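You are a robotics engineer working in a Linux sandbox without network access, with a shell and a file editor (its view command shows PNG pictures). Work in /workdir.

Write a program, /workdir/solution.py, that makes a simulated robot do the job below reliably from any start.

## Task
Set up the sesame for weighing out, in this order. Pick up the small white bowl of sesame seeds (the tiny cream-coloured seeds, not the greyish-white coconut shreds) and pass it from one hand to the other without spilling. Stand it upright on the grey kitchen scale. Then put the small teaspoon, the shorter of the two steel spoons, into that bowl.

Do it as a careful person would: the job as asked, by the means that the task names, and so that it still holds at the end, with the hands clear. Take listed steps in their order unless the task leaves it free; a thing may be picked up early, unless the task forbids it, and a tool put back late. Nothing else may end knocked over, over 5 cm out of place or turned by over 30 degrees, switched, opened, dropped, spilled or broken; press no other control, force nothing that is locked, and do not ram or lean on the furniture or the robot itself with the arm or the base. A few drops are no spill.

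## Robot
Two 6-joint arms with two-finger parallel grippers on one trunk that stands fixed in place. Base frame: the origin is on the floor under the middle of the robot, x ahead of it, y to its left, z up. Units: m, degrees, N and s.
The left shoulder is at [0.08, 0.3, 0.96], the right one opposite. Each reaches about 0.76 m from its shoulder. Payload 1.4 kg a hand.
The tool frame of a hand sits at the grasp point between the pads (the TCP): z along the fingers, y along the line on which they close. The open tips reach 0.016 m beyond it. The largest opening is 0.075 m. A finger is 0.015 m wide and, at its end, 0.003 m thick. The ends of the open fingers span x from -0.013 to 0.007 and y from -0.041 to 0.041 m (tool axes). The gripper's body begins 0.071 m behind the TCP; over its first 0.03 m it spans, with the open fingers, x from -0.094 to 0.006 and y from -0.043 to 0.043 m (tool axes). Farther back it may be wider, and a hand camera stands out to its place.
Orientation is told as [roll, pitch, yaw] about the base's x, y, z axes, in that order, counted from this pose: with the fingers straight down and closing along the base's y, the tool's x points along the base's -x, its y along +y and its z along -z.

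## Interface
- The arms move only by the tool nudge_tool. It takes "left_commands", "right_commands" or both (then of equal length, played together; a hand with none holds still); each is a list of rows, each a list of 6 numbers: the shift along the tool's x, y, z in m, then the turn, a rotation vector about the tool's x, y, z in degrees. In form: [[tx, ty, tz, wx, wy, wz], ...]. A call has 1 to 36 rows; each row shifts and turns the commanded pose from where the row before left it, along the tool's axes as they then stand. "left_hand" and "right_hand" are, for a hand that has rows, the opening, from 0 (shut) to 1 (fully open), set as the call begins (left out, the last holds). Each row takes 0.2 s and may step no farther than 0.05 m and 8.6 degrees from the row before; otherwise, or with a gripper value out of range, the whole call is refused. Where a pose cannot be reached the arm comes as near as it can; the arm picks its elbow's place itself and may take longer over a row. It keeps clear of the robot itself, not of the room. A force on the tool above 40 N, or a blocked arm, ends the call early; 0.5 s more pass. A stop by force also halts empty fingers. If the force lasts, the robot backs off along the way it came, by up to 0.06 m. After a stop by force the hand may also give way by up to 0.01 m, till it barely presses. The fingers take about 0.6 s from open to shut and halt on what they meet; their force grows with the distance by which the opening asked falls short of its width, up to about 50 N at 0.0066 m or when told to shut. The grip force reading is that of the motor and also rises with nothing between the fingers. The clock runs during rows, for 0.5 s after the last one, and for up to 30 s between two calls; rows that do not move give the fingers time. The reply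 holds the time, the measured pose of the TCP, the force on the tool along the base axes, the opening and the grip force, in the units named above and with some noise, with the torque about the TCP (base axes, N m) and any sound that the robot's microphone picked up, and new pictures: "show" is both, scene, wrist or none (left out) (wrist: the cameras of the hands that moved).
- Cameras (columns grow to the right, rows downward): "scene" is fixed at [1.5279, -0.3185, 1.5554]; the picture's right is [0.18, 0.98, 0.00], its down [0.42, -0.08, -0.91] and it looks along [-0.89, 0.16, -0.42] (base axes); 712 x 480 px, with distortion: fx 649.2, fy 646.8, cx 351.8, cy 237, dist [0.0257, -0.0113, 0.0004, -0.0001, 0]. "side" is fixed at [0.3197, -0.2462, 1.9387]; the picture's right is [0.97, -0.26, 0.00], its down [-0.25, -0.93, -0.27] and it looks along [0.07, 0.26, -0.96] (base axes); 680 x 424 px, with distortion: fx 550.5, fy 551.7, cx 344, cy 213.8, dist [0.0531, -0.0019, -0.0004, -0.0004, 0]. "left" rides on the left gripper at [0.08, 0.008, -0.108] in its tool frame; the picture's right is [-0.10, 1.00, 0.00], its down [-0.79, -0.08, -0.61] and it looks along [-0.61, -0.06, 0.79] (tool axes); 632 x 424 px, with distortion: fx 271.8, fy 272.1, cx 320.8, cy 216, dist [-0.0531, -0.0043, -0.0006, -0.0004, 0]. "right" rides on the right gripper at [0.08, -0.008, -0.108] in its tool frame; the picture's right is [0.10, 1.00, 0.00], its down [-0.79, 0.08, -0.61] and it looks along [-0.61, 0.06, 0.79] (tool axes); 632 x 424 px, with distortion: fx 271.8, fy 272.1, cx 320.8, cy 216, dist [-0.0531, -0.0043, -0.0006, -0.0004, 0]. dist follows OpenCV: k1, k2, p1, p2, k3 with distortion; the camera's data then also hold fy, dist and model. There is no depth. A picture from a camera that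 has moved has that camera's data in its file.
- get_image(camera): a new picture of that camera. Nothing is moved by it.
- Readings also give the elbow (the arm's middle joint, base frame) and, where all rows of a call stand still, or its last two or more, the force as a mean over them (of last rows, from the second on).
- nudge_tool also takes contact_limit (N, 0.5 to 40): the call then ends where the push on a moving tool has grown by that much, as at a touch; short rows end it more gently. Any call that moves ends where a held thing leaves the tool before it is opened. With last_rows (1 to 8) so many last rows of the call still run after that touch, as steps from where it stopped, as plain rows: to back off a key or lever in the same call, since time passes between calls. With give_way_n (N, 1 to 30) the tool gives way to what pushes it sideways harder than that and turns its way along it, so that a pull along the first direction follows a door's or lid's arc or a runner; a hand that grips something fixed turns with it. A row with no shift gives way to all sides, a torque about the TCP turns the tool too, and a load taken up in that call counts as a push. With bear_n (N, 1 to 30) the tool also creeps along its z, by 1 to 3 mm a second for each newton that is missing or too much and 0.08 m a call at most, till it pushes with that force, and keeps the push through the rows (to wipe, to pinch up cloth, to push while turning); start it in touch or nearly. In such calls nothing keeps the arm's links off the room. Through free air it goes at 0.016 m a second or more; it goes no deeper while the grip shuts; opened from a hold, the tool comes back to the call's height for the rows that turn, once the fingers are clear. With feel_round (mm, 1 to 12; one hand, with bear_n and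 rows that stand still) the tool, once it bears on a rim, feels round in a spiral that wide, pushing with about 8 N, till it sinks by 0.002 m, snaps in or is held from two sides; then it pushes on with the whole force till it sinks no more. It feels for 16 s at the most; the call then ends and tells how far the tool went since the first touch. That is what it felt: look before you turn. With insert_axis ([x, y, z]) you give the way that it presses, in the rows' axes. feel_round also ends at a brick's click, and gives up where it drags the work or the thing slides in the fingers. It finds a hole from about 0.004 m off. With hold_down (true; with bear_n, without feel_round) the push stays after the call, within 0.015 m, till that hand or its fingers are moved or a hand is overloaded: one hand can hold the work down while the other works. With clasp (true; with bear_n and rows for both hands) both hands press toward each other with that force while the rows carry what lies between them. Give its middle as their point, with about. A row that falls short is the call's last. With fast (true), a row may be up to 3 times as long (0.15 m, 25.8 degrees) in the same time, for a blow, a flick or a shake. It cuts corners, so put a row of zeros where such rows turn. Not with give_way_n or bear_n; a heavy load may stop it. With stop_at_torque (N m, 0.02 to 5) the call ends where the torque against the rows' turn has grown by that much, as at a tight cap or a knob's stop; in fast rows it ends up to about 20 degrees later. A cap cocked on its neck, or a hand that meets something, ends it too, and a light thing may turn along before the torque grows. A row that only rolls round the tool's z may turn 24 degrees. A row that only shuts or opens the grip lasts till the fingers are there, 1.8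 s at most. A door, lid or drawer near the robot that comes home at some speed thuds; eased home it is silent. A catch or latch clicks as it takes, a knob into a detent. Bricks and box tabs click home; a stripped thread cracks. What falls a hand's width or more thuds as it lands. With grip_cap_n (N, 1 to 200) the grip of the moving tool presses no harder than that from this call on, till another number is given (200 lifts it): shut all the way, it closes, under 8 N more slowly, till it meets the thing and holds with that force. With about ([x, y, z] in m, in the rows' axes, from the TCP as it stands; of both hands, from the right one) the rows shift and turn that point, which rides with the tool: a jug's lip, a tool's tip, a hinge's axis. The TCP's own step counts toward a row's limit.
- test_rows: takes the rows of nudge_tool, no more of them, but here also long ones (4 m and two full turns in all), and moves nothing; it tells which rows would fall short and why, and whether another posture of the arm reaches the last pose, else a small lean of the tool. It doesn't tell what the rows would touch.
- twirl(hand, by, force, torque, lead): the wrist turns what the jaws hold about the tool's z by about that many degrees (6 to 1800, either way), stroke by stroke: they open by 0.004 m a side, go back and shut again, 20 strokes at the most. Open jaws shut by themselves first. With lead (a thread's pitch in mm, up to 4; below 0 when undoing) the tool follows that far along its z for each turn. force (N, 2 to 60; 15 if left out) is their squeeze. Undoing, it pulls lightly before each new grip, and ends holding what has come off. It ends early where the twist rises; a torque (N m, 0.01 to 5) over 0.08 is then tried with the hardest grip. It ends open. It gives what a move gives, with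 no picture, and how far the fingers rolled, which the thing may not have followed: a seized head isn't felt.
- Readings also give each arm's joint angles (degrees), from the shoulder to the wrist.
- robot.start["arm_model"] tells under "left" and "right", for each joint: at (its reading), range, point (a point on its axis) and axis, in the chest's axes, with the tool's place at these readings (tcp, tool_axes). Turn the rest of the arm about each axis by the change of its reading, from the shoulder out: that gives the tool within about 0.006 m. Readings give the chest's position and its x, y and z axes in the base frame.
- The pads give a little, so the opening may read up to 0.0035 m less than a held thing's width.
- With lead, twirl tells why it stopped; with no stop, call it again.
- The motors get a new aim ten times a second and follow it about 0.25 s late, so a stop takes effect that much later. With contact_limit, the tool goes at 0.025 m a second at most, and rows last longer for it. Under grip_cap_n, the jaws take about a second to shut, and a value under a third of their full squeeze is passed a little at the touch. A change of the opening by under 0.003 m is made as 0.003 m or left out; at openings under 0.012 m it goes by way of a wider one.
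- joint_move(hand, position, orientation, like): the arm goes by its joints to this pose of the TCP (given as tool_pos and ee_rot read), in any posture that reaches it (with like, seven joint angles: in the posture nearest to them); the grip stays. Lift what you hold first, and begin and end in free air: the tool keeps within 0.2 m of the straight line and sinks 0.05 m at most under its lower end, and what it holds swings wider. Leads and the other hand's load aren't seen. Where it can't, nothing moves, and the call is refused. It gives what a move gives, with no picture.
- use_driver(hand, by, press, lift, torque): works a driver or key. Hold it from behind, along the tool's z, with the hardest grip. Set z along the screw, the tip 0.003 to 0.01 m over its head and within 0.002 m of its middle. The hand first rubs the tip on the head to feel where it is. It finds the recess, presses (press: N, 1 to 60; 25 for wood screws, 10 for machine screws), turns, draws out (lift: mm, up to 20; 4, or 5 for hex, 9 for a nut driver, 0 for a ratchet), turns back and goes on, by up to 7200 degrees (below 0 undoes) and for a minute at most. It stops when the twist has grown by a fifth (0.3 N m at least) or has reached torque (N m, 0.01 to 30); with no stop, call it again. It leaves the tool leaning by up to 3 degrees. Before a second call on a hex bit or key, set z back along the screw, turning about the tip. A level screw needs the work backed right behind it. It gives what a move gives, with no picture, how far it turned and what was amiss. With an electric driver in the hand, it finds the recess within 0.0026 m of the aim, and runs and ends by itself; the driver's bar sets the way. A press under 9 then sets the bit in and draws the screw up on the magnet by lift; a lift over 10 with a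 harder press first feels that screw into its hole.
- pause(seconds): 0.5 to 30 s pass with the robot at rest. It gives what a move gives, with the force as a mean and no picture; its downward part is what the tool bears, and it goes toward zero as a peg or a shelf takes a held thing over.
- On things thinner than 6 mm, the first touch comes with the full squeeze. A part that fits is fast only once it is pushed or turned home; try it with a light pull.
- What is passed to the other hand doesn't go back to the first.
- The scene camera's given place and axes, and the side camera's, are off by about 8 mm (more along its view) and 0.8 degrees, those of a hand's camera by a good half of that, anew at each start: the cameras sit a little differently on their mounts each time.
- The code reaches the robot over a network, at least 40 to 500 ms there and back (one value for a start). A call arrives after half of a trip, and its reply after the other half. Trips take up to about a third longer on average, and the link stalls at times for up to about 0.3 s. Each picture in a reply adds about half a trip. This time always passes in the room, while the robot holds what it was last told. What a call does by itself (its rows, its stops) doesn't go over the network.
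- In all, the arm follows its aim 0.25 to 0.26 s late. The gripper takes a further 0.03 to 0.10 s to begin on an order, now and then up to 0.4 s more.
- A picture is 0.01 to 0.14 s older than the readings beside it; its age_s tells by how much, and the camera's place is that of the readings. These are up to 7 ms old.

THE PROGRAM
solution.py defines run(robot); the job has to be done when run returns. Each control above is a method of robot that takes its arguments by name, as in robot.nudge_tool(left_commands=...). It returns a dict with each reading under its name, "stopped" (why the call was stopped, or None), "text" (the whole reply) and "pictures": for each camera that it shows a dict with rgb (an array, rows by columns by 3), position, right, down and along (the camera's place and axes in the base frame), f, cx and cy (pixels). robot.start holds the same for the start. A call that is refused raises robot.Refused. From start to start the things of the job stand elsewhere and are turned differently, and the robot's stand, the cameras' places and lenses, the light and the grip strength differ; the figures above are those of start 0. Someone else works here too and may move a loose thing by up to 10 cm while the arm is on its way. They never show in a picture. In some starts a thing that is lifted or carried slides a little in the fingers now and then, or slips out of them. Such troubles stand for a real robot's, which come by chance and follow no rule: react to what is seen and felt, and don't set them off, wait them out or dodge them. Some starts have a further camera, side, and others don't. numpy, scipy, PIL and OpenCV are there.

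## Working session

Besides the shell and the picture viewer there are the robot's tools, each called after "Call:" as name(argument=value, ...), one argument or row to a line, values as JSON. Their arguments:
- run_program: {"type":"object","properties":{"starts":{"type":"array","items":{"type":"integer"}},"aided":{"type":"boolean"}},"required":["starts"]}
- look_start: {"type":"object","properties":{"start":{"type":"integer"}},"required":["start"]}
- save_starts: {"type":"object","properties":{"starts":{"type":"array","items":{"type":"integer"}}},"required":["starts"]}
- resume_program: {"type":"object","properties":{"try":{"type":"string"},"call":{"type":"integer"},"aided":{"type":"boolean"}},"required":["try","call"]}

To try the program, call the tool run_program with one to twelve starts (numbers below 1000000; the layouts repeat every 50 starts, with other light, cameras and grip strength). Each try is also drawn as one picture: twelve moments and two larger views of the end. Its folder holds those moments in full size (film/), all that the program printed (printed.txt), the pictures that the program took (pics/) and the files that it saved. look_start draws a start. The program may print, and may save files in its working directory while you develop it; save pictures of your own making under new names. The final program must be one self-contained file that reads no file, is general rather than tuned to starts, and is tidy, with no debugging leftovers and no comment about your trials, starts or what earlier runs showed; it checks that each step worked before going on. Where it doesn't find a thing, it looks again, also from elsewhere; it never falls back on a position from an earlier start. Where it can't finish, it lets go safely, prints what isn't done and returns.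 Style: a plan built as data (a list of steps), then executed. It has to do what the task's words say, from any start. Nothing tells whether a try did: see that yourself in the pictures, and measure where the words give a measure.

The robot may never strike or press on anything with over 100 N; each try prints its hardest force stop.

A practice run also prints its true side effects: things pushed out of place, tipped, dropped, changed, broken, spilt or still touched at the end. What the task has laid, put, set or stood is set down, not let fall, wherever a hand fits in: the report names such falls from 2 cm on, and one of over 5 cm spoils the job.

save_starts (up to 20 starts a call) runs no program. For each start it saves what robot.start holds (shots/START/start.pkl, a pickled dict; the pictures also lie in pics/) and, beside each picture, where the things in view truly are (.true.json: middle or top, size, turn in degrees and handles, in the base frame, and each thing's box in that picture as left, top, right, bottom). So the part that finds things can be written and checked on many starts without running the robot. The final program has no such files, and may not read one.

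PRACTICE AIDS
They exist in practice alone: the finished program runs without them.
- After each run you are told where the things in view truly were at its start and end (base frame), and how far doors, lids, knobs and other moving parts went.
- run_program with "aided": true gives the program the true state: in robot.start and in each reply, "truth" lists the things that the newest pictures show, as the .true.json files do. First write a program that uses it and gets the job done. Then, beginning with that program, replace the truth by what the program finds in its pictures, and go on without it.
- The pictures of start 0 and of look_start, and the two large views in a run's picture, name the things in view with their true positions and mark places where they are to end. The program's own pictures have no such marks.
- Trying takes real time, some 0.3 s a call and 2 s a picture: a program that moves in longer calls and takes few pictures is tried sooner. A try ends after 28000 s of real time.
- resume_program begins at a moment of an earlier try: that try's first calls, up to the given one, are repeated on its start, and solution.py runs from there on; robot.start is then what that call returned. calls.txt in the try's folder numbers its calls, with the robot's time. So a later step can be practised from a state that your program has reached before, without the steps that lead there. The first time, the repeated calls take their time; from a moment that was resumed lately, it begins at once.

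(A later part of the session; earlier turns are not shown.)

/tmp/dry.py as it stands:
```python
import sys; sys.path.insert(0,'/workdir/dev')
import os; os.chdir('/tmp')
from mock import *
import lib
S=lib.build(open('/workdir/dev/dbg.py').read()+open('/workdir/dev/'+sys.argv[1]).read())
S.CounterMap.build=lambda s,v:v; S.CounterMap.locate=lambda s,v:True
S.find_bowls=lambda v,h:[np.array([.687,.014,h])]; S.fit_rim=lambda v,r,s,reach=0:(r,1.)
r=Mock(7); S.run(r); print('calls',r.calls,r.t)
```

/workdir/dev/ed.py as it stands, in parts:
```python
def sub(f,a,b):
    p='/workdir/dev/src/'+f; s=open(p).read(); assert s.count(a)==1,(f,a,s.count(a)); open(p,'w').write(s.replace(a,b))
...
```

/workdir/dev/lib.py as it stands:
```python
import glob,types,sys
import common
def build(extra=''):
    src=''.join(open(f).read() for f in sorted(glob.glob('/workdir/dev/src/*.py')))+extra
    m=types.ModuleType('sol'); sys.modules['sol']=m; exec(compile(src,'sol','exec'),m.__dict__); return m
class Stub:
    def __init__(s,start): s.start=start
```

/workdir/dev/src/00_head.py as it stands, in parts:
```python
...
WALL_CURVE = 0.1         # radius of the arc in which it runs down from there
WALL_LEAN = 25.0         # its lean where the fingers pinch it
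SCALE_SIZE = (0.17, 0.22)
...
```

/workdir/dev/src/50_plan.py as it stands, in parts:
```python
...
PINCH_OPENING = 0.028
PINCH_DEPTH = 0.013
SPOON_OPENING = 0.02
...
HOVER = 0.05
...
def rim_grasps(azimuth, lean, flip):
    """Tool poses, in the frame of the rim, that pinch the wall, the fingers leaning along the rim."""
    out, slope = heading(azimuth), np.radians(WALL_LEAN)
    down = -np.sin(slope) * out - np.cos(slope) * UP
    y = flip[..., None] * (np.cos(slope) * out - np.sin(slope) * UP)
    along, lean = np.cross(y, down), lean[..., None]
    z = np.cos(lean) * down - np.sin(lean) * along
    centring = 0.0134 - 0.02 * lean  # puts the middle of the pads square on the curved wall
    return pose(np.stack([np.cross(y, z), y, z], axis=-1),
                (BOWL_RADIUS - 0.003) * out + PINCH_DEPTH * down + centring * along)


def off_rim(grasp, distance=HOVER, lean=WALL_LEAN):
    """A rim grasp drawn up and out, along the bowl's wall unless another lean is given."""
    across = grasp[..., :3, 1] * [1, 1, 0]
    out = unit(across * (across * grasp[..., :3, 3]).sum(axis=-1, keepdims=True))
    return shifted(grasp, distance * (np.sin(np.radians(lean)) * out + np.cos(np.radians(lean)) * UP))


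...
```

```bash
cd /workdir && cat dev/src/60_job.py
```

```text
# ---------------------------------------------------------------- the job

AZIMUTHS, LEANS = np.arange(0, 360, 15), np.arange(0, 46, 15)             # rim grasps to plan with
FINE_AZIMUTHS, FINE_LEANS = np.arange(0, 360, 5), np.arange(0, 61, 5)


class Job:
    """What is known of the scene, and the steps of the job."""

    def __init__(self, robot):
        self.arms = [Arm(robot, name) for name in HANDS]
        self.map = CounterMap()
        self.lenses = {}
        self.other_bowls = []
        self.places = {"bowl": None, "scale": None, "spoon": None}   # where each was last seen
        self.known = set()                                          # those that are believed to be there
        self.bowl_hand = self.spoon_hand = None                     # the arms that hold them
        self.receiver = None                                        # the arm that the bowl was passed to
        self.mapped = self.spoon_in = self.checked = False

    @property
    def standing(self):
        """Whether the bowl, after its passing, stands on the scale."""
        if self.receiver is None or self.bowl_hand is not None or not {"bowl", "scale"} <= self.known:
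            return False
        return scale_block(self.places["scale"]).outside(self.places["bowl"][:3, 3]) < -0.045

    def other(self, arm):
        return self.arms[arm is self.arms[0]]

    def note(self, thing, frame):
        if frame is not None:
            self.places[thing] = frame
            self.known.add(thing)

    def miss(self, *things):
        self.known.difference_update(things)
        raise Trouble(f"the {things[0]} is not where it was")

    # ------------------------------------------------------------ keeping clear

    def blocks(self, ignore):
        shapes = {"bowl": bowl_block, "scale": scale_block, "spoon": spoon_block}
        ignore = {ignore, self.bowl_hand and "bowl", self.spoon_hand and "spoon"}
        blocks = [shapes[name](frame) for name, frame in self.places.items() if frame is not None and name not in ignore]
        return blocks + [bowl_block(rim) for rim in self.other_bowls] + [BACK_OF_COUNTER]

    def gap(self, arm, joints, opening, ignore=None, other=True):
        """The least gap between the arm and anything else. The fingers may touch the thing to ignore."""
        middles, radii = arm_balls(arm, joints, opening)
        gaps = np.min([block.distance(middles) for block in self.blocks(ignore)], axis=0) - radii
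        aloft = slice(4, len(radii) - len(arm.cargo)) if ignore == "spoon" else slice(None)
        gaps[..., aloft] = np.minimum(gaps, middles[..., 2] - COUNTER - radii)[..., aloft]
        if other:
            mate = self.other(arm)
            gaps = np.minimum(gaps, ball_gaps(middles, radii, *arm_balls(mate, mate.joints, mate.opening, ignore != "bowl")))
        return gaps.min(axis=-1)

    def way(self, arm, joints, width):
        """A path to a posture that keeps clear of everything; None if there is none."""
        ends = np.array([arm.joints, joints])
        lifts = [arm.raised(ends, 0.04), arm.raised(ends, 0.09)]
        vias = POSTURES[np.argsort(length(POSTURES[:, None] - ends).sum(axis=1))[:3000:10]]
        vias = vias[self.gap(arm, vias, width) > 0.06][:30]
        ways = [[]] + [way for start, end in lifts for way in ([start], [end], [start, end])]
        ways += [[lifts[0][0], via, lifts[0][1]] for via in [*vias, PARK]]
        paths = [np.vstack([np.linspace(a, b, 20) for a, b in zip([ends[0], *way], [*way, joints])]) for way in ways]
        gaps = np.array([self.gap(arm, path, width).min() for path in paths])
        wanted = min(0.025, self.gap(arm, ends, width).min() - 0.003)
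        return paths[np.argmax(gaps >= min(wanted, gaps.max()))] if gaps.max() >= min(wanted, 0.01) else None

    def travel(self, arm, joints, opening=None):
        path = self.way(arm, joints, max(arm.opening, opening or 0))
        if path is None:
            raise Trouble(f"the {arm.name} arm finds no free way")
        if np.abs(joints - arm.joints).max() > 0.3:
            arm.drift = np.zeros(6)
        arm.play(path, 0.2 if arm.held is None else 0.12, opening)

    def park(self, *arms):
        """Take these arms back to their sides, first the one that is less hemmed in."""
        arms = [arm for arm in arms if np.abs(arm.joints - PARK).max() > 0.1]
        for arm in sorted(arms, key=lambda arm: self.way(arm, PARK, arm.opening) is None):
            self.travel(arm, PARK)

    # ------------------------------------------------------------ looking

    def look(self, arm):
        """A picture located on the map; it also tells where the hand really is."""
        view, mate = arm.snap(), self.other(arm)
        view.hide(*arm_balls(mate, mate.joints, mate.opening, cargo=False))
        if self.map.locate(view):
            arm.drift = difference(view.pose @ inverse(arm.eye), arm.chain.forward(arm.joints))
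        return view

    def watch(self, arms, middle, radius, used=()):
        """Take a free hand to a good view of a disc, away from the views used before, and look."""
        x, y = combos(*[np.linspace(-radius, radius, 7)] * 2)
        points = middle + np.column_stack([x, y, 0 * x])[np.hypot(x, y) < 1.1 * radius]
        options = []
        for arm in arms:
            lens, mate = self.lenses[arm], self.other(arm)
            cameras = arm.chain.forward(POSTURES) @ arm.eye
            seen = lens.shows(lens.project(points, cameras))
            scores = seen.mean(axis=1) - 150 * lens.detail(points, cameras).mean(axis=1)
            scores -= 0.03 * np.abs(POSTURES - arm.joints).max(axis=1) + (cameras[:, 2, 3] < COUNTER + 0.2)
            for view in used:
                scores -= 0.5 * (length(cameras[:, :3, 3] - view.pose[:3, 3]) < 0.1)
            top = best_of(scores, 1500)
            gaps = self.gap(arm, POSTURES[top], MAX_OPENING)
            scores[top] += 2 * np.minimum(gaps, 0.08)
            top = top[gaps > 0.035][:300]
            sights = points[:, None] + (cameras[top, None, None, :3, 3] - points[:, None]) * np.linspace(0, 1, 8)[:, None]
            hidden = (ball_gaps(sights, 0, *arm_balls(mate, mate.joints, mate.opening, cargo=False)) < 0).any(axis=-1)
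            options += [(score, arm, POSTURES[index])
                        for index, score in zip(top, scores[top] - (hidden & seen[top]).mean(axis=1))]
        for _, arm, joints in sorted(options, key=lambda option: -option[0])[:150:6]:
            if self.way(arm, joints, MAX_OPENING) is not None:
                self.travel(arm, joints, MAX_OPENING)
                return self.look(arm)
        raise Trouble("there is no free place to look from")

    def search(self, thing, finder):
        """Look for a thing from more and more places, first round where it was last seen."""
        free = [arm for arm in self.arms if arm.held is None]
        middles = [np.array([0.52, y, COUNTER]) for y in (0.0, 0.25, -0.25)]
        if self.places[thing] is not None:
            middles = [self.places[thing][:3, 3]] * 3 + middles
        views = []
        for middle in middles:
            self.park(*free)
            views.append(self.watch(free, middle, 0.16, views))
            self.note(thing, finder(views))
            if thing in self.known:
                return
        raise Trouble(f"the {thing} is not to be seen")

    def sesame_in(self, views):
        """The rim of the sesame bowl, on the counter or on the scale; None if it isn't seen."""
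        middles = find_bowls(views, RIM_ON_COUNTER)
        if self.places["scale"] is not None:
            top = scale_block(self.places["scale"])
            middles = [middle for middle in middles if top.outside(middle) > 0]
            middles += [middle for middle in find_bowls(views, RIM_ON_SCALE) if top.outside(middle) < 0]
        shares = [creaminess(views, middle) for middle in middles]
        if max(shares, default=0) < 0.55:
            return None
        sesame = middles.pop(int(np.argmax(shares)))
        if not self.mapped:
            self.other_bowls = [level(middle, 0.0) for middle in middles]
        return level(sesame, 0.0)

    def see_bowl(self, view):
        """Refine the bowl's pose, standing or held, from a view."""
        holder = self.bowl_hand
        if holder is None:
            rim, share = fit_rim(view, self.places["bowl"], PLAY_STANDING)
            rim[2, 3] = self.places["bowl"][2, 3]
        else:
            self.check_hold(holder)
            guess = holder.pose @ holder.held
            rim, share = fit_rim(view, guess, play_in_hand(holder.pose, guess))
        if share < 0.7:
            return False
        self.places["bowl"] = rim
        if holder is not None:
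            holder.held = inverse(holder.pose) @ rim
        return True

    def see_scale(self, view):
        """Refine the scale's pose from a view, or find where in it the scale has gone."""
        scale = find_scale([view], SCALE_STILL)
        if scale is not None and length(scale[:3, 3] - self.places["scale"][:3, 3]) > 0.01:
            scale = find_scale([view])
        if scale is None:
            self.miss("scale")
        self.note("scale", scale)

    def see_spoon(self, view):
        """Refine the teaspoon's pose from a close view; it must lie where it was."""
        spoon, score = refit_spoon(view, self.places["spoon"])
        better = find_spoon([view], max(SPOON_FOUND, score + 0.1))
        if better is not None:
            self.note("spoon", better)
            raise Trouble("the teaspoon has moved")
        if score < SPOON_STILL:
            self.miss("spoon")
        self.note("spoon", spoon)
        return spoon

    def check_hold(self, arm):
        if not arm.still_gripping():
            raise Trouble(f"the {arm.name} hand holds nothing")

    # ------------------------------------------------------------ steps: the scene

    def survey(self):
        views = []
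        for arm in self.arms:
            arm.rise(max(0.0, COUNTER + 0.115 - arm.pose[2, 3]), MAX_OPENING)
            arm.play(PARK)
        for arm in self.arms:
            own = []
            for joints in SURVEY:
                arm.play(joints)
                own.append(arm.snap())
            arm.play(PARK)
            find_fingers(arm, own)
            self.lenses[arm] = own[0]
            views += own
        views = self.map.build(views)
        self.note("scale", find_scale(views))
        self.note("bowl", self.sesame_in(views))
        self.note("spoon", find_spoon(views))
        self.mapped = True

    def seek_bowl(self):
        self.search("bowl", self.sesame_in)

    def seek_scale(self):
        self.search("scale", find_scale)

    def seek_spoon(self):
        self.search("spoon", lambda views: find_spoon(views[-1:]))

    # ------------------------------------------------------------ steps: the bowl

    def rate_pinches(self, arm, rim, azimuths, leans):
        """Rim grasps, how good each is, and the joints at them and above them."""
        azimuth, lean, flip = combos(np.radians(azimuths), np.radians(leans), [-1, 1])
        grasps = rim_grasps(azimuth, lean, flip)
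        joints, room = arm.reach(rim @ grasps)
        above, room_above = arm.solve(rim @ off_rim(grasps), joints)
        scores = comfort(np.minimum(room, room_above), self.gap(arm, joints, PINCH_OPENING, "bowl", other=False))
        return grasps, scores - 0.2 * np.abs(lean - 0.2), joints, above

    def pinch_bowl(self, arm, grasp):
        """From above the grasp, go down astride the wall and shut the fingers."""
        rim = self.places["bowl"]
        arm.glide(rim @ off_rim(grasp, 0.035), rim @ grasp, speed=0.05)
        arm.settle(rim @ grasp, 0.002)
        arm.grip(0.0)
        arm.held, arm.cargo = inverse(grasp), BOWL_BALLS
        if not arm.gripping or arm.opening < BOWL_WALL:
            self.leave_bowl(arm)
            return False
        arm.load = placed(arm.held, -0.025 * UP[None])[0]
        return True

    def leave_bowl(self, arm):
        """Open, and draw out slowly and steeply, so that no seeds are carried over the rim."""
        grasp = inverse(arm.held)
        arm.forget_thing()
        arm.play(arm.joints, opening=PINCH_OPENING)
        arm.grip(PINCH_OPENING)
        arm.glide(arm.pose @ inverse(grasp) @ off_rim(grasp, 0.046, 11.0), speed=0.03)

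    def over_scale(self):
        return level(self.places["scale"][:3, 3] + BOWL_HEIGHT * UP, 0.0)

    def pick_bowl(self):
        """Lift the bowl with the hand that suits; if the other could not place it, first bring it nearer."""
        self.set_spoon_aside()
        options = []
        for arm in self.arms if self.receiver is None else [self.receiver]:
            grasps, scores, _, above = self.rate_pinches(arm, self.places["bowl"], FINE_AZIMUTHS, FINE_LEANS)
            placer = self.receiver or self.other(arm)
            placing = max(-1, self.rate_pinches(placer, self.over_scale(), AZIMUTHS, LEANS)[1].max())
            options += [(scores[i] + placing, placing > 0.1, arm, grasps[i], above[i]) for i in best_of(scores, 1)]
        if not options:
            self.receiver = None
            raise Trouble("the bowl is out of reach")
        _, suits, arm, grasp, above = max(options, key=lambda option: option[0])
        self.park(self.other(arm))
        self.travel(arm, above, PINCH_OPENING)
        for _ in range(2):
            if not self.see_bowl(self.look(arm)):
                self.miss("bowl")
            hover = self.places["bowl"] @ off_rim(grasp)
            if length(hover[:3, 3] - arm.pose[:3, 3]) < 0.008:
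                break
            arm.glide(hover)
        if not self.pinch_bowl(arm, grasp):
            self.miss("bowl")
        self.bowl_hand = arm
        rim = self.places["bowl"]
        lift = (RIM_CARRIED - rim[2, 3]) / np.cos(np.radians(WALL_LEAN))
        self.carry(arm, (rim @ off_rim(grasp, lift) @ arm.held)[:2, 3], yaw_of(rim), speed=0.05)
        self.check_hold(arm)
        if not suits and self.receiver is None:
            self.set_bowl_aside()

    def carry(self, arm, spot, yaw, speed=0.08, height=RIM_CARRIED):
        goal = level([*spot, height], yaw) @ inverse(arm.held)
        arm.glide(goal, speed=speed)
        arm.settle(goal, 0.003)

    def rate_carries(self, arm, spot):
        """Turns of the held bowl over a spot, how good each is, and the joints."""
        now = yaw_of(arm.pose @ arm.held)
        turns = np.radians(np.arange(-150, 151, 10))
        joints, room = arm.reach(level([*spot, RIM_CARRIED], now + turns) @ inverse(arm.held))
        scores = comfort(room - 0.04, self.gap(arm, joints, 0.004, other=False))
        return now + turns, scores - 0.03 * np.abs(turns), joints

    def can_carry(self, arm, spot, yaw):
        path = arm.line(level([*spot, RIM_CARRIED], yaw) @ inverse(arm.held))
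        if path is None:
            return False
        gaps = self.gap(arm, path, 0.004)
        return gaps.min() > min(0.005, gaps[0] - 0.004)

    def plan_passing(self):
        """A spot and turn for the bowl, and the taker's grasp in its frame, with the hands well apart."""
        giver, taker = self.bowl_hand, self.other(self.bowl_hand)
        placing = self.rate_pinches(taker, self.over_scale(), AZIMUTHS, LEANS)[1].reshape(len(AZIMUTHS), -1).max(axis=0)
        options = []
        for spot in np.column_stack(combos([0.48, 0.53], [-0.12, -0.06, 0.0, 0.06, 0.12])):
            rim = level([*spot, RIM_CARRIED], 0.0)
            yaws, give_scores, give_joints = self.rate_carries(giver, spot)
            grasps, take_scores, take_joints, above = self.rate_pinches(taker, rim, AZIMUTHS, LEANS)
            take_scores += 0.5 * np.tile(placing, len(AZIMUTHS))
            gives, takes = best_of(give_scores, 16), best_of(take_scores, 60)
            middles, radii = arm_balls(giver, give_joints[gives, None], PINCH_OPENING, cargo=False)
            apart = np.minimum(*(ball_gaps(middles, radii, *arm_balls(taker, joints[takes], PINCH_OPENING)).min(axis=-1)
                                 for joints in (take_joints, above)))
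            flat = min(abs(block.outside(rim[:3, 3])) for block in self.blocks("bowl"))
            scores = give_scores[gives, None] + take_scores[takes] + 2 * min(flat, 0.05)
            scores += np.where(apart > 0.012, 8 * np.minimum(apart, 0.05), -np.inf)
            for index in best_of(scores.ravel(), 4):
                give, take = gives[index // len(takes)], takes[index % len(takes)]
                grasp = level(np.zeros(3), -yaws[give]) @ grasps[take]
                options.append((scores.flat[index], spot, yaws[give], grasp, above[take]))
        for _, spot, yaw, grasp, above in sorted(options, key=lambda option: -option[0]):
            if self.can_carry(giver, spot, yaw):
                return spot, yaw, grasp, above
        raise Trouble("there is no place to pass the bowl")

    def pass_bowl(self):
        giver, taker = self.bowl_hand, self.other(self.bowl_hand)
        self.park(taker)
        spot, yaw, grasp, above = self.plan_passing()
        self.carry(giver, spot, yaw)
        self.travel(taker, above, PINCH_OPENING)
        for _ in range(4):
            if not self.see_bowl(self.look(taker)):
                self.see_bowl(self.watch([taker], (giver.pose @ giver.held)[:3, 3], 0.07))
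                raise Trouble("the held bowl cannot be made out")
            rim = self.places["bowl"]
            if tilt_of(rim) > 4 or abs(rim[2, 3] - RIM_CARRIED) > 0.008:
                self.carry(giver, spot, yaw)
            elif length((rim @ off_rim(grasp))[:3, 3] - taker.pose[:3, 3]) > 0.008:
                taker.glide(rim @ off_rim(grasp))
            else:
                break
        else:
            raise Trouble("the bowl does not keep still")
        if not self.pinch_bowl(taker, grasp):
            raise Trouble("the second hand missed the bowl")
        taker.play(taker.joints)
        self.bowl_hand = self.receiver = taker
        self.leave_bowl(giver)
        if not taker.still_gripping():
            self.receiver = None
            raise Trouble("the bowl slipped as it was passed")

    def stand_bowl(self):
        watcher = self.other(self.bowl_hand)
        for _ in range(4):
            self.park(watcher)
            middle = self.places["scale"][:3, 3]
            place = self.carry_to_best([middle, *(middle + 0.025 * heading(np.arange(8) * np.pi / 4))])
            if place is None:
                self.receiver = None
                self.set_bowl_aside()
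                raise Trouble("the scale is out of this hand's reach")
            view = self.watch([watcher], middle + 0.02 * UP, 0.13)
            self.see_bowl(view)
            self.see_scale(view)
            if length(self.places["scale"][:3, 3] - middle) < 0.015:
                break
        else:
            raise Trouble("the scale does not stay put")
        self.put_bowl_down(*place, RIM_ON_SCALE)
        if not self.see_bowl(self.look(watcher)) or not self.standing:
            self.miss("bowl", "scale")

    def carry_to_best(self, spots):
        """Carry the bowl, turned as suits the arm, to the first of the spots that it can get to, if any."""
        arm = self.bowl_hand
        for spot in np.array(spots)[:, :2]:
            yaws, scores, _ = self.rate_carries(arm, spot)
            for yaw in yaws[best_of(scores, 12)]:
                if self.can_carry(arm, spot, yaw):
                    self.carry(arm, spot, yaw)
                    return spot, yaw
        return None

    def put_bowl_down(self, spot, yaw, height):
        """Lower the bowl, let what is under it take its weight, and let go."""
        arm = self.bowl_hand
        self.carry(arm, spot, yaw, 0.04, height + 0.008)
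        goal = level([*spot, height - 0.001], yaw) @ inverse(arm.held)
        arm.glide(goal, speed=0.03)
        arm.load = None
        arm.glide(goal, speed=0.02)
        self.bowl_hand = None
        self.note("bowl", level([*spot, height], yaw))
        self.leave_bowl(arm)

    def free_spots(self, thing, room):
        """Places on the bare counter, those that both hands reach best first."""
        spots = np.column_stack(combos(np.arange(0.49, 0.62, 0.02), np.arange(-0.3, 0.31, 0.02), [COUNTER]))
        spots = spots[np.min([block.outside(spots) for block in self.blocks(thing)], axis=0) > room]
        return spots[np.argsort(length(spots[:, :2] - [0.4, 0]))]

    def set_bowl_aside(self):
        if self.bowl_hand is not None:
            self.park(self.other(self.bowl_hand))
            place = self.carry_to_best(self.free_spots("bowl", BOWL_RADIUS + 0.01)[:60:3])
            if place is None:
                raise Trouble("there is no free place for the bowl")
            self.put_bowl_down(*place, RIM_ON_COUNTER)

    # ------------------------------------------------------------ steps: the teaspoon

    def rate_goals(self, arm, goals, ignore, opening=PINCH_OPENING):
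        """How good it is to come down to each of these tool poses, and the joints above them."""
        joints, room = arm.reach(goals.reshape(-1, 4, 4))
        above, room_above = arm.solve(shifted(goals.reshape(-1, 4, 4), HOVER * UP), joints)
        scores = comfort(np.minimum(room, room_above), self.gap(arm, joints, opening, ignore, other=False))
        return scores.reshape(goals.shape[:-2]), above.reshape(goals.shape[:-2] + (6,))

    def rate_rests(self, arm, grasps):
        """For each grasp on the spoon and each way to lay it in the bowl: how good, and the joints above."""
        yaw, roll = combos(np.radians(np.arange(0, 360, 20)), np.radians([-45, -30, -15, 0, 15, 30, 45]))
        rests = spoon_rests(yaw, roll)
        scores, above = self.rate_goals(arm, self.places["bowl"] @ rests @ grasps[:, None], "bowl")
        return rests, scores - 0.35 * np.abs(roll), above

    def pick_spoon(self):
        """Take the teaspoon by its handle, if possible with a hand that also reaches the bowl."""
        spoon = self.places["spoon"]
        pitch, roll, flip = combos(np.radians(np.arange(-40, 41, 10)), np.radians([-24, -12, 0, 12, 24]), [-1, 1])
        grasps = spoon_grasps(pitch, roll, flip)
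        hovers = shifted(grasps, HOVER * UP + np.outer(flip < 0, [0.04, 0, 0]))
        options = []
        for arm in self.arms:
            joints, room = arm.reach(spoon @ grasps)
            above, room_above = arm.solve(spoon @ hovers, joints)
            room = np.min([room, room_above, arm.solve(spoon @ shifted(grasps, 0.025 * UP), joints)[1]], axis=0)
            scores = comfort(room, self.gap(arm, joints, SPOON_OPENING, "spoon", other=False))
            scores -= 0.15 * np.abs(pitch - 0.2 * flip) + 38 * np.abs(roll) ** 3
            good = best_of(scores, 40)
            if len(good):
                scores[good] += np.maximum(self.rate_rests(arm, grasps[good])[1].max(axis=1), -2)
                options += [(scores[i], arm, grasps[i], above[i]) for i in good[best_of(scores[good], 1)]]
        if not options:
            raise Trouble("the teaspoon is out of reach")
        _, arm, grasp, above = max(options, key=lambda option: option[0])
        self.park(self.other(arm))
        self.travel(arm, above, MAX_OPENING)
        spoon = self.see_spoon(self.look(arm))
        arm.glide(shifted(spoon @ grasp, 0.02 * UP), opening=SPOON_OPENING)
        self.look(arm)
        arm.glide(shifted(spoon @ grasp, 0.012 * UP), spoon @ grasp, speed=0.04)
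        arm.settle(spoon @ grasp)
        arm.grip(0.0, SPOON_SQUEEZE)
        if not arm.gripping:
            self.miss("spoon")
        arm.held, arm.cargo, self.spoon_hand = inverse(grasp), SPOON_BALLS, arm
        arm.rise(HOVER)
        self.check_hold(arm)

    def lay_spoon(self):
        arm = self.spoon_hand
        watcher, grasp = self.other(arm), inverse(arm.held)
        self.park(watcher)
        rests, (scores,), (above,) = self.rate_rests(arm, grasp[None])
        choice = best_of(scores - 0.03 * np.abs(above - arm.joints).max(axis=1), 1)
        if not len(choice):
            self.set_spoon_aside()
            raise Trouble("the bowl is out of this hand's reach")
        self.travel(arm, above[choice[0]])
        self.look(arm)
        if not self.see_bowl(self.watch([watcher], self.places["bowl"][:3, 3], 0.08)):
            self.miss("bowl", "scale")
        rest = self.places["bowl"] @ rests[choice[0]]
        self.put_spoon_down(rest)
        self.spoon_in = True
        self.note("spoon", level(placed(rest, np.array([[-0.025, 0, 0.005]]))[0], yaw_of(rest)))

    def put_spoon_down(self, rest):
        arm = self.spoon_hand
        goal = rest @ inverse(arm.held)
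        arm.glide(shifted(goal, 0.04 * UP), shifted(goal, 0.008 * UP), speed=0.05)
        arm.settle(shifted(goal, 0.006 * UP), 0.002)
        arm.glide(goal, speed=0.02)
        self.check_hold(arm)
        arm.forget_thing()
        self.spoon_hand = None
        self.note("spoon", rest)
        arm.grip(0.022)
        arm.rise(0.06)

    def set_spoon_aside(self):
        """Lay the held teaspoon on the counter, where both hands reach it."""
        arm = self.spoon_hand
        if arm is None:
            return
        self.park(self.other(arm))
        spots = self.free_spots("spoon", 0.03)[:120:2]
        index, yaw = combos(np.arange(len(spots)), np.radians(np.arange(0, 360, 30)))
        rests = level(spots[index] + 0.002 * UP, yaw)
        goals = rests @ inverse(arm.held)
        scores, above = self.rate_goals(arm, goals, "spoon")
        scores += np.maximum(self.rate_goals(self.other(arm), goals, "spoon")[0], -1)
        if not np.isfinite(scores).any():
            raise Trouble("there is no free place for the teaspoon")
        self.travel(arm, above[scores.argmax()])
        self.look(arm)
        self.put_spoon_down(rests[scores.argmax()])

    def finish(self):
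        """With the hands away, see that the bowl is on the scale and the teaspoon in the bowl."""
        views = []
        for _ in range(3):
            self.park(*self.arms)
            view = self.watch(self.arms, self.places["bowl"][:3, 3], 0.13, views)
            views.append(view)
            self.see_scale(view)
            if not self.see_bowl(view) or not self.standing:
                self.miss("bowl", "scale")
            if spoon_in_bowl(view, self.places["bowl"]) > SPOON_IN_BOWL:
                self.park(view.arm)
                self.checked = True
                return
        self.spoon_in = False
        self.miss("spoon")

    # ------------------------------------------------------------ when something goes wrong

    def recover(self):
        """Take note of what has slipped away, and bring the empty hands, open, up into free air."""
        empty = [arm for arm in self.arms if not arm.still_gripping() or arm not in (self.bowl_hand, self.spoon_hand)]
        for arm in empty:
            self.lose_thing(arm)
        for arm in empty:
            with suppress(Trouble):
                arm.grip(max(arm.opening, SPOON_OPENING))
            if self.mapped and self.gap(arm, arm.joints, arm.opening) < 0.02:
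                arm.rise(HOVER)

    def lose_thing(self, arm):
        last = None if arm.held is None else arm.pose @ arm.held
        if arm is self.bowl_hand:
            self.places["bowl"], self.bowl_hand = level([*last[:2, 3], RIM_ON_COUNTER], 0.0), None
            self.known.discard("bowl")
        if arm is self.spoon_hand:
            self.places["spoon"], self.spoon_hand = level([*last[:2, 3], COUNTER], yaw_of(last)), None
            self.spoon_in = bowl_block(self.places["bowl"]).outside(last[:3, 3]) < 0  # the last step checks this
            if not self.spoon_in:
                self.known.discard("spoon")
        arm.forget_thing()

    def clear_hands(self):
        self.park(*self.arms)


@dataclass
class Step:
    words: str
    act: callable
    done: callable


PLAN = [
    Step("map the counter", Job.survey, lambda job: job.mapped),
    Step("find the scale", Job.seek_scale, lambda job: "scale" in job.known),
    Step("find the sesame bowl", Job.seek_bowl, lambda job: "bowl" in job.known),
    Step("pick up the bowl", Job.pick_bowl, lambda job: job.bowl_hand is not None or job.standing),
    Step("pass the bowl to the other hand", Job.pass_bowl, lambda job: job.receiver is not None),
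    Step("stand the bowl on the scale", Job.stand_bowl, lambda job: job.standing),
    Step("find the teaspoon", Job.seek_spoon, lambda job: "spoon" in job.known),
    Step("pick up the teaspoon", Job.pick_spoon, lambda job: job.spoon_hand is not None or job.spoon_in),
    Step("put the teaspoon into the bowl", Job.lay_spoon, lambda job: job.spoon_in),
    Step("check the result and clear the hands", Job.finish, lambda job: job.checked),
]
GIVING_UP = [Job.set_bowl_aside, Job.set_spoon_aside, Job.clear_hands]
MOST_TROUBLES = 10


def run(robot):
    """Always do the first step of the plan that is not done, so that a mishap leads back to the right step."""
    job, troubles, faults = Job(robot), 0, (Trouble, robot.Refused, ValueError)
    for _ in range(4 * len(PLAN)):
        step = next((step for step in PLAN if not step.done(job)), None)
        if step is None:
            print("Done: the sesame bowl stands on the scale with the teaspoon in it.")
            return
        try:
            step.act(job)
        except faults as trouble:
            print(f"Could not {step.words}: {trouble}.")
            troubles += 1
            with suppress(*faults):
                job.recover()
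            if troubles > MOST_TROUBLES:
                break
    for act in GIVING_UP:
        with suppress(*faults):
            act(job)
    print("Not done: " + "; ".join(step.words for step in PLAN if not step.done(job)) + ".")
```

```bash
cd /workdir/dev && cat > /tmp/p1.py <<'EOF'
from ed import *
sub('50_plan.py','PINCH_DEPTH = 0.013','PINCH_DEPTH = 0.020\nPINCH_HOVER = 0.057')
sub('00_head.py','WALL_LEAN = 25.0 ','WALL_LEAN = 27.0 ')
sub('50_plan.py','0.0134 - 0.02 * lean','0.0158 - 0.027 * lean')
sub('50_plan.py','def off_rim(grasp, distance=HOVER,','def off_rim(grasp, distance=PINCH_HOVER,')
sub(J,'off_rim(grasp, 0.035)','off_rim(grasp, 0.042)')
sub(J,'off_rim(grasp, 0.046, 11.0)','off_rim(grasp, 0.053, 13.0)')
EOF
cp -r src /tmp/src_before_deep; PYTHONPATH=. python /tmp/p1.py; diff -r /tmp/src_before_deep src; cat ed.py; cat dry.py | head -120; nproc
```

```text
diff -r /tmp/src_before_deep/00_head.py src/00_head.py
25c25
< WALL_LEAN = 25.0         # its lean where the fingers pinch it
---
> WALL_LEAN = 27.0         # its lean where the fingers pinch it
diff -r /tmp/src_before_deep/50_plan.py src/50_plan.py
7c7,8
< PINCH_DEPTH = 0.013
---
> PINCH_DEPTH = 0.020
> PINCH_HOVER = 0.057
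85c86
<     centring = 0.0134 - 0.02 * lean  # puts the middle of the pads square on the curved wall
---
>     centring = 0.0158 - 0.027 * lean  # puts the middle of the pads square on the curved wall
90c91
< def off_rim(grasp, distance=HOVER, lean=WALL_LEAN):
---
> def off_rim(grasp, distance=PINCH_HOVER, lean=WALL_LEAN):
diff -r /tmp/src_before_deep/60_job.py src/60_job.py
240c240
<         arm.glide(rim @ off_rim(grasp, 0.035), rim @ grasp, speed=0.05)
---
>         arm.glide(rim @ off_rim(grasp, 0.042), rim @ grasp, speed=0.05)
256c256
<         arm.glide(arm.pose @ inverse(grasp) @ off_rim(grasp, 0.046, 11.0), speed=0.03)
---
>         arm.glide(arm.pose @ inverse(grasp) @ off_rim(grasp, 0.053, 13.0), speed=0.03)
def sub(f,a,b):
    p='/workdir/dev/src/'+f; s=open(p).read(); assert s.count(a)==1,(f,a,s.count(a)); open(p,'w').write(s.replace(a,b))
def between(f,a,b,new):
    p='/workdir/dev/src/'+f; s=open(p).read(); i=s.index(a); j=s.index(b,i) if b else len(s); open(p,'w').write(s[:i]+new+s[j:])
J='60_job.py'
import sys; sys.path.insert(0,'/workdir/dev')
import os; os.chdir('/tmp')
from mock import *
import lib,io,contextlib
def dry(n,verbose=False):
    S=lib.build(open('/workdir/dev/dbg.py').read()); T=load(n)[1]
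    def lv(t,z): return S.level([*t['centre'][:2],z],np.radians(t['yaw']))
    b=np.array(T['sesame bowl']['centre']); w=T.get('walnut bowl',{'centre':np.array(T['walnut piece']['centre'])*0+b+[.007,.115,0]})['centre']
    if abs(T['sesame bowl']['yaw']+90)>2: w=[.694,.129,0]
    S.CounterMap.build=lambda s,v:v; S.CounterMap.locate=lambda s,v:False; S.find_fingers=lambda a,v:None
    B=[np.array([*x[:2],.9485]) for x in(b,w,np.array(w)+[.05,-.216,0])]
    S.find_bowls=lambda v,h:list(B) if h<.95 else []; S.creaminess=lambda v,m:1.*(m is B[0]); S.fit_rim=lambda v,r,s:(r.copy(),1.)
    S.find_scale=lambda v,*a:lv(T['kitchen scale'],.918); S.find_spoon=lambda v,least=.7:lv(T['teaspoon'],.9) if least<1 else None; S.refit_spoon=lambda v,s:(s,1.)
    S.TIMELINE=False; S.BOWL_WEIGHT=0.; S.Arm.STICKING=S.Arm.STICKING*.1; S.spoon_in_bowl=lambda *a:1.
    r=Mock(n); t=time.time(); o=io.StringIO()
    with contextlib.redirect_stdout(o): S.run(r)
    g=[l.split('grip 0.0 ')[1].split(' F=')[0] for l in S.NOTES if 'grip 0.0 ' in l]
    print(n,r.calls,round(r.t),round(time.time()-t),o.getvalue()[:300].replace('\n',' | ').replace(': the sesame bowl stands on the scale with the teaspoon in it.',''),[x[0]+x.split('q=')[1] for x in g],flush=True)
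    if verbose: print('\n'.join(S.NOTES))
if __name__=='__main__':
    for n in sys.argv[1:]:
        if n!='-v': dry(int(n),'-v' in sys.argv)
2
```

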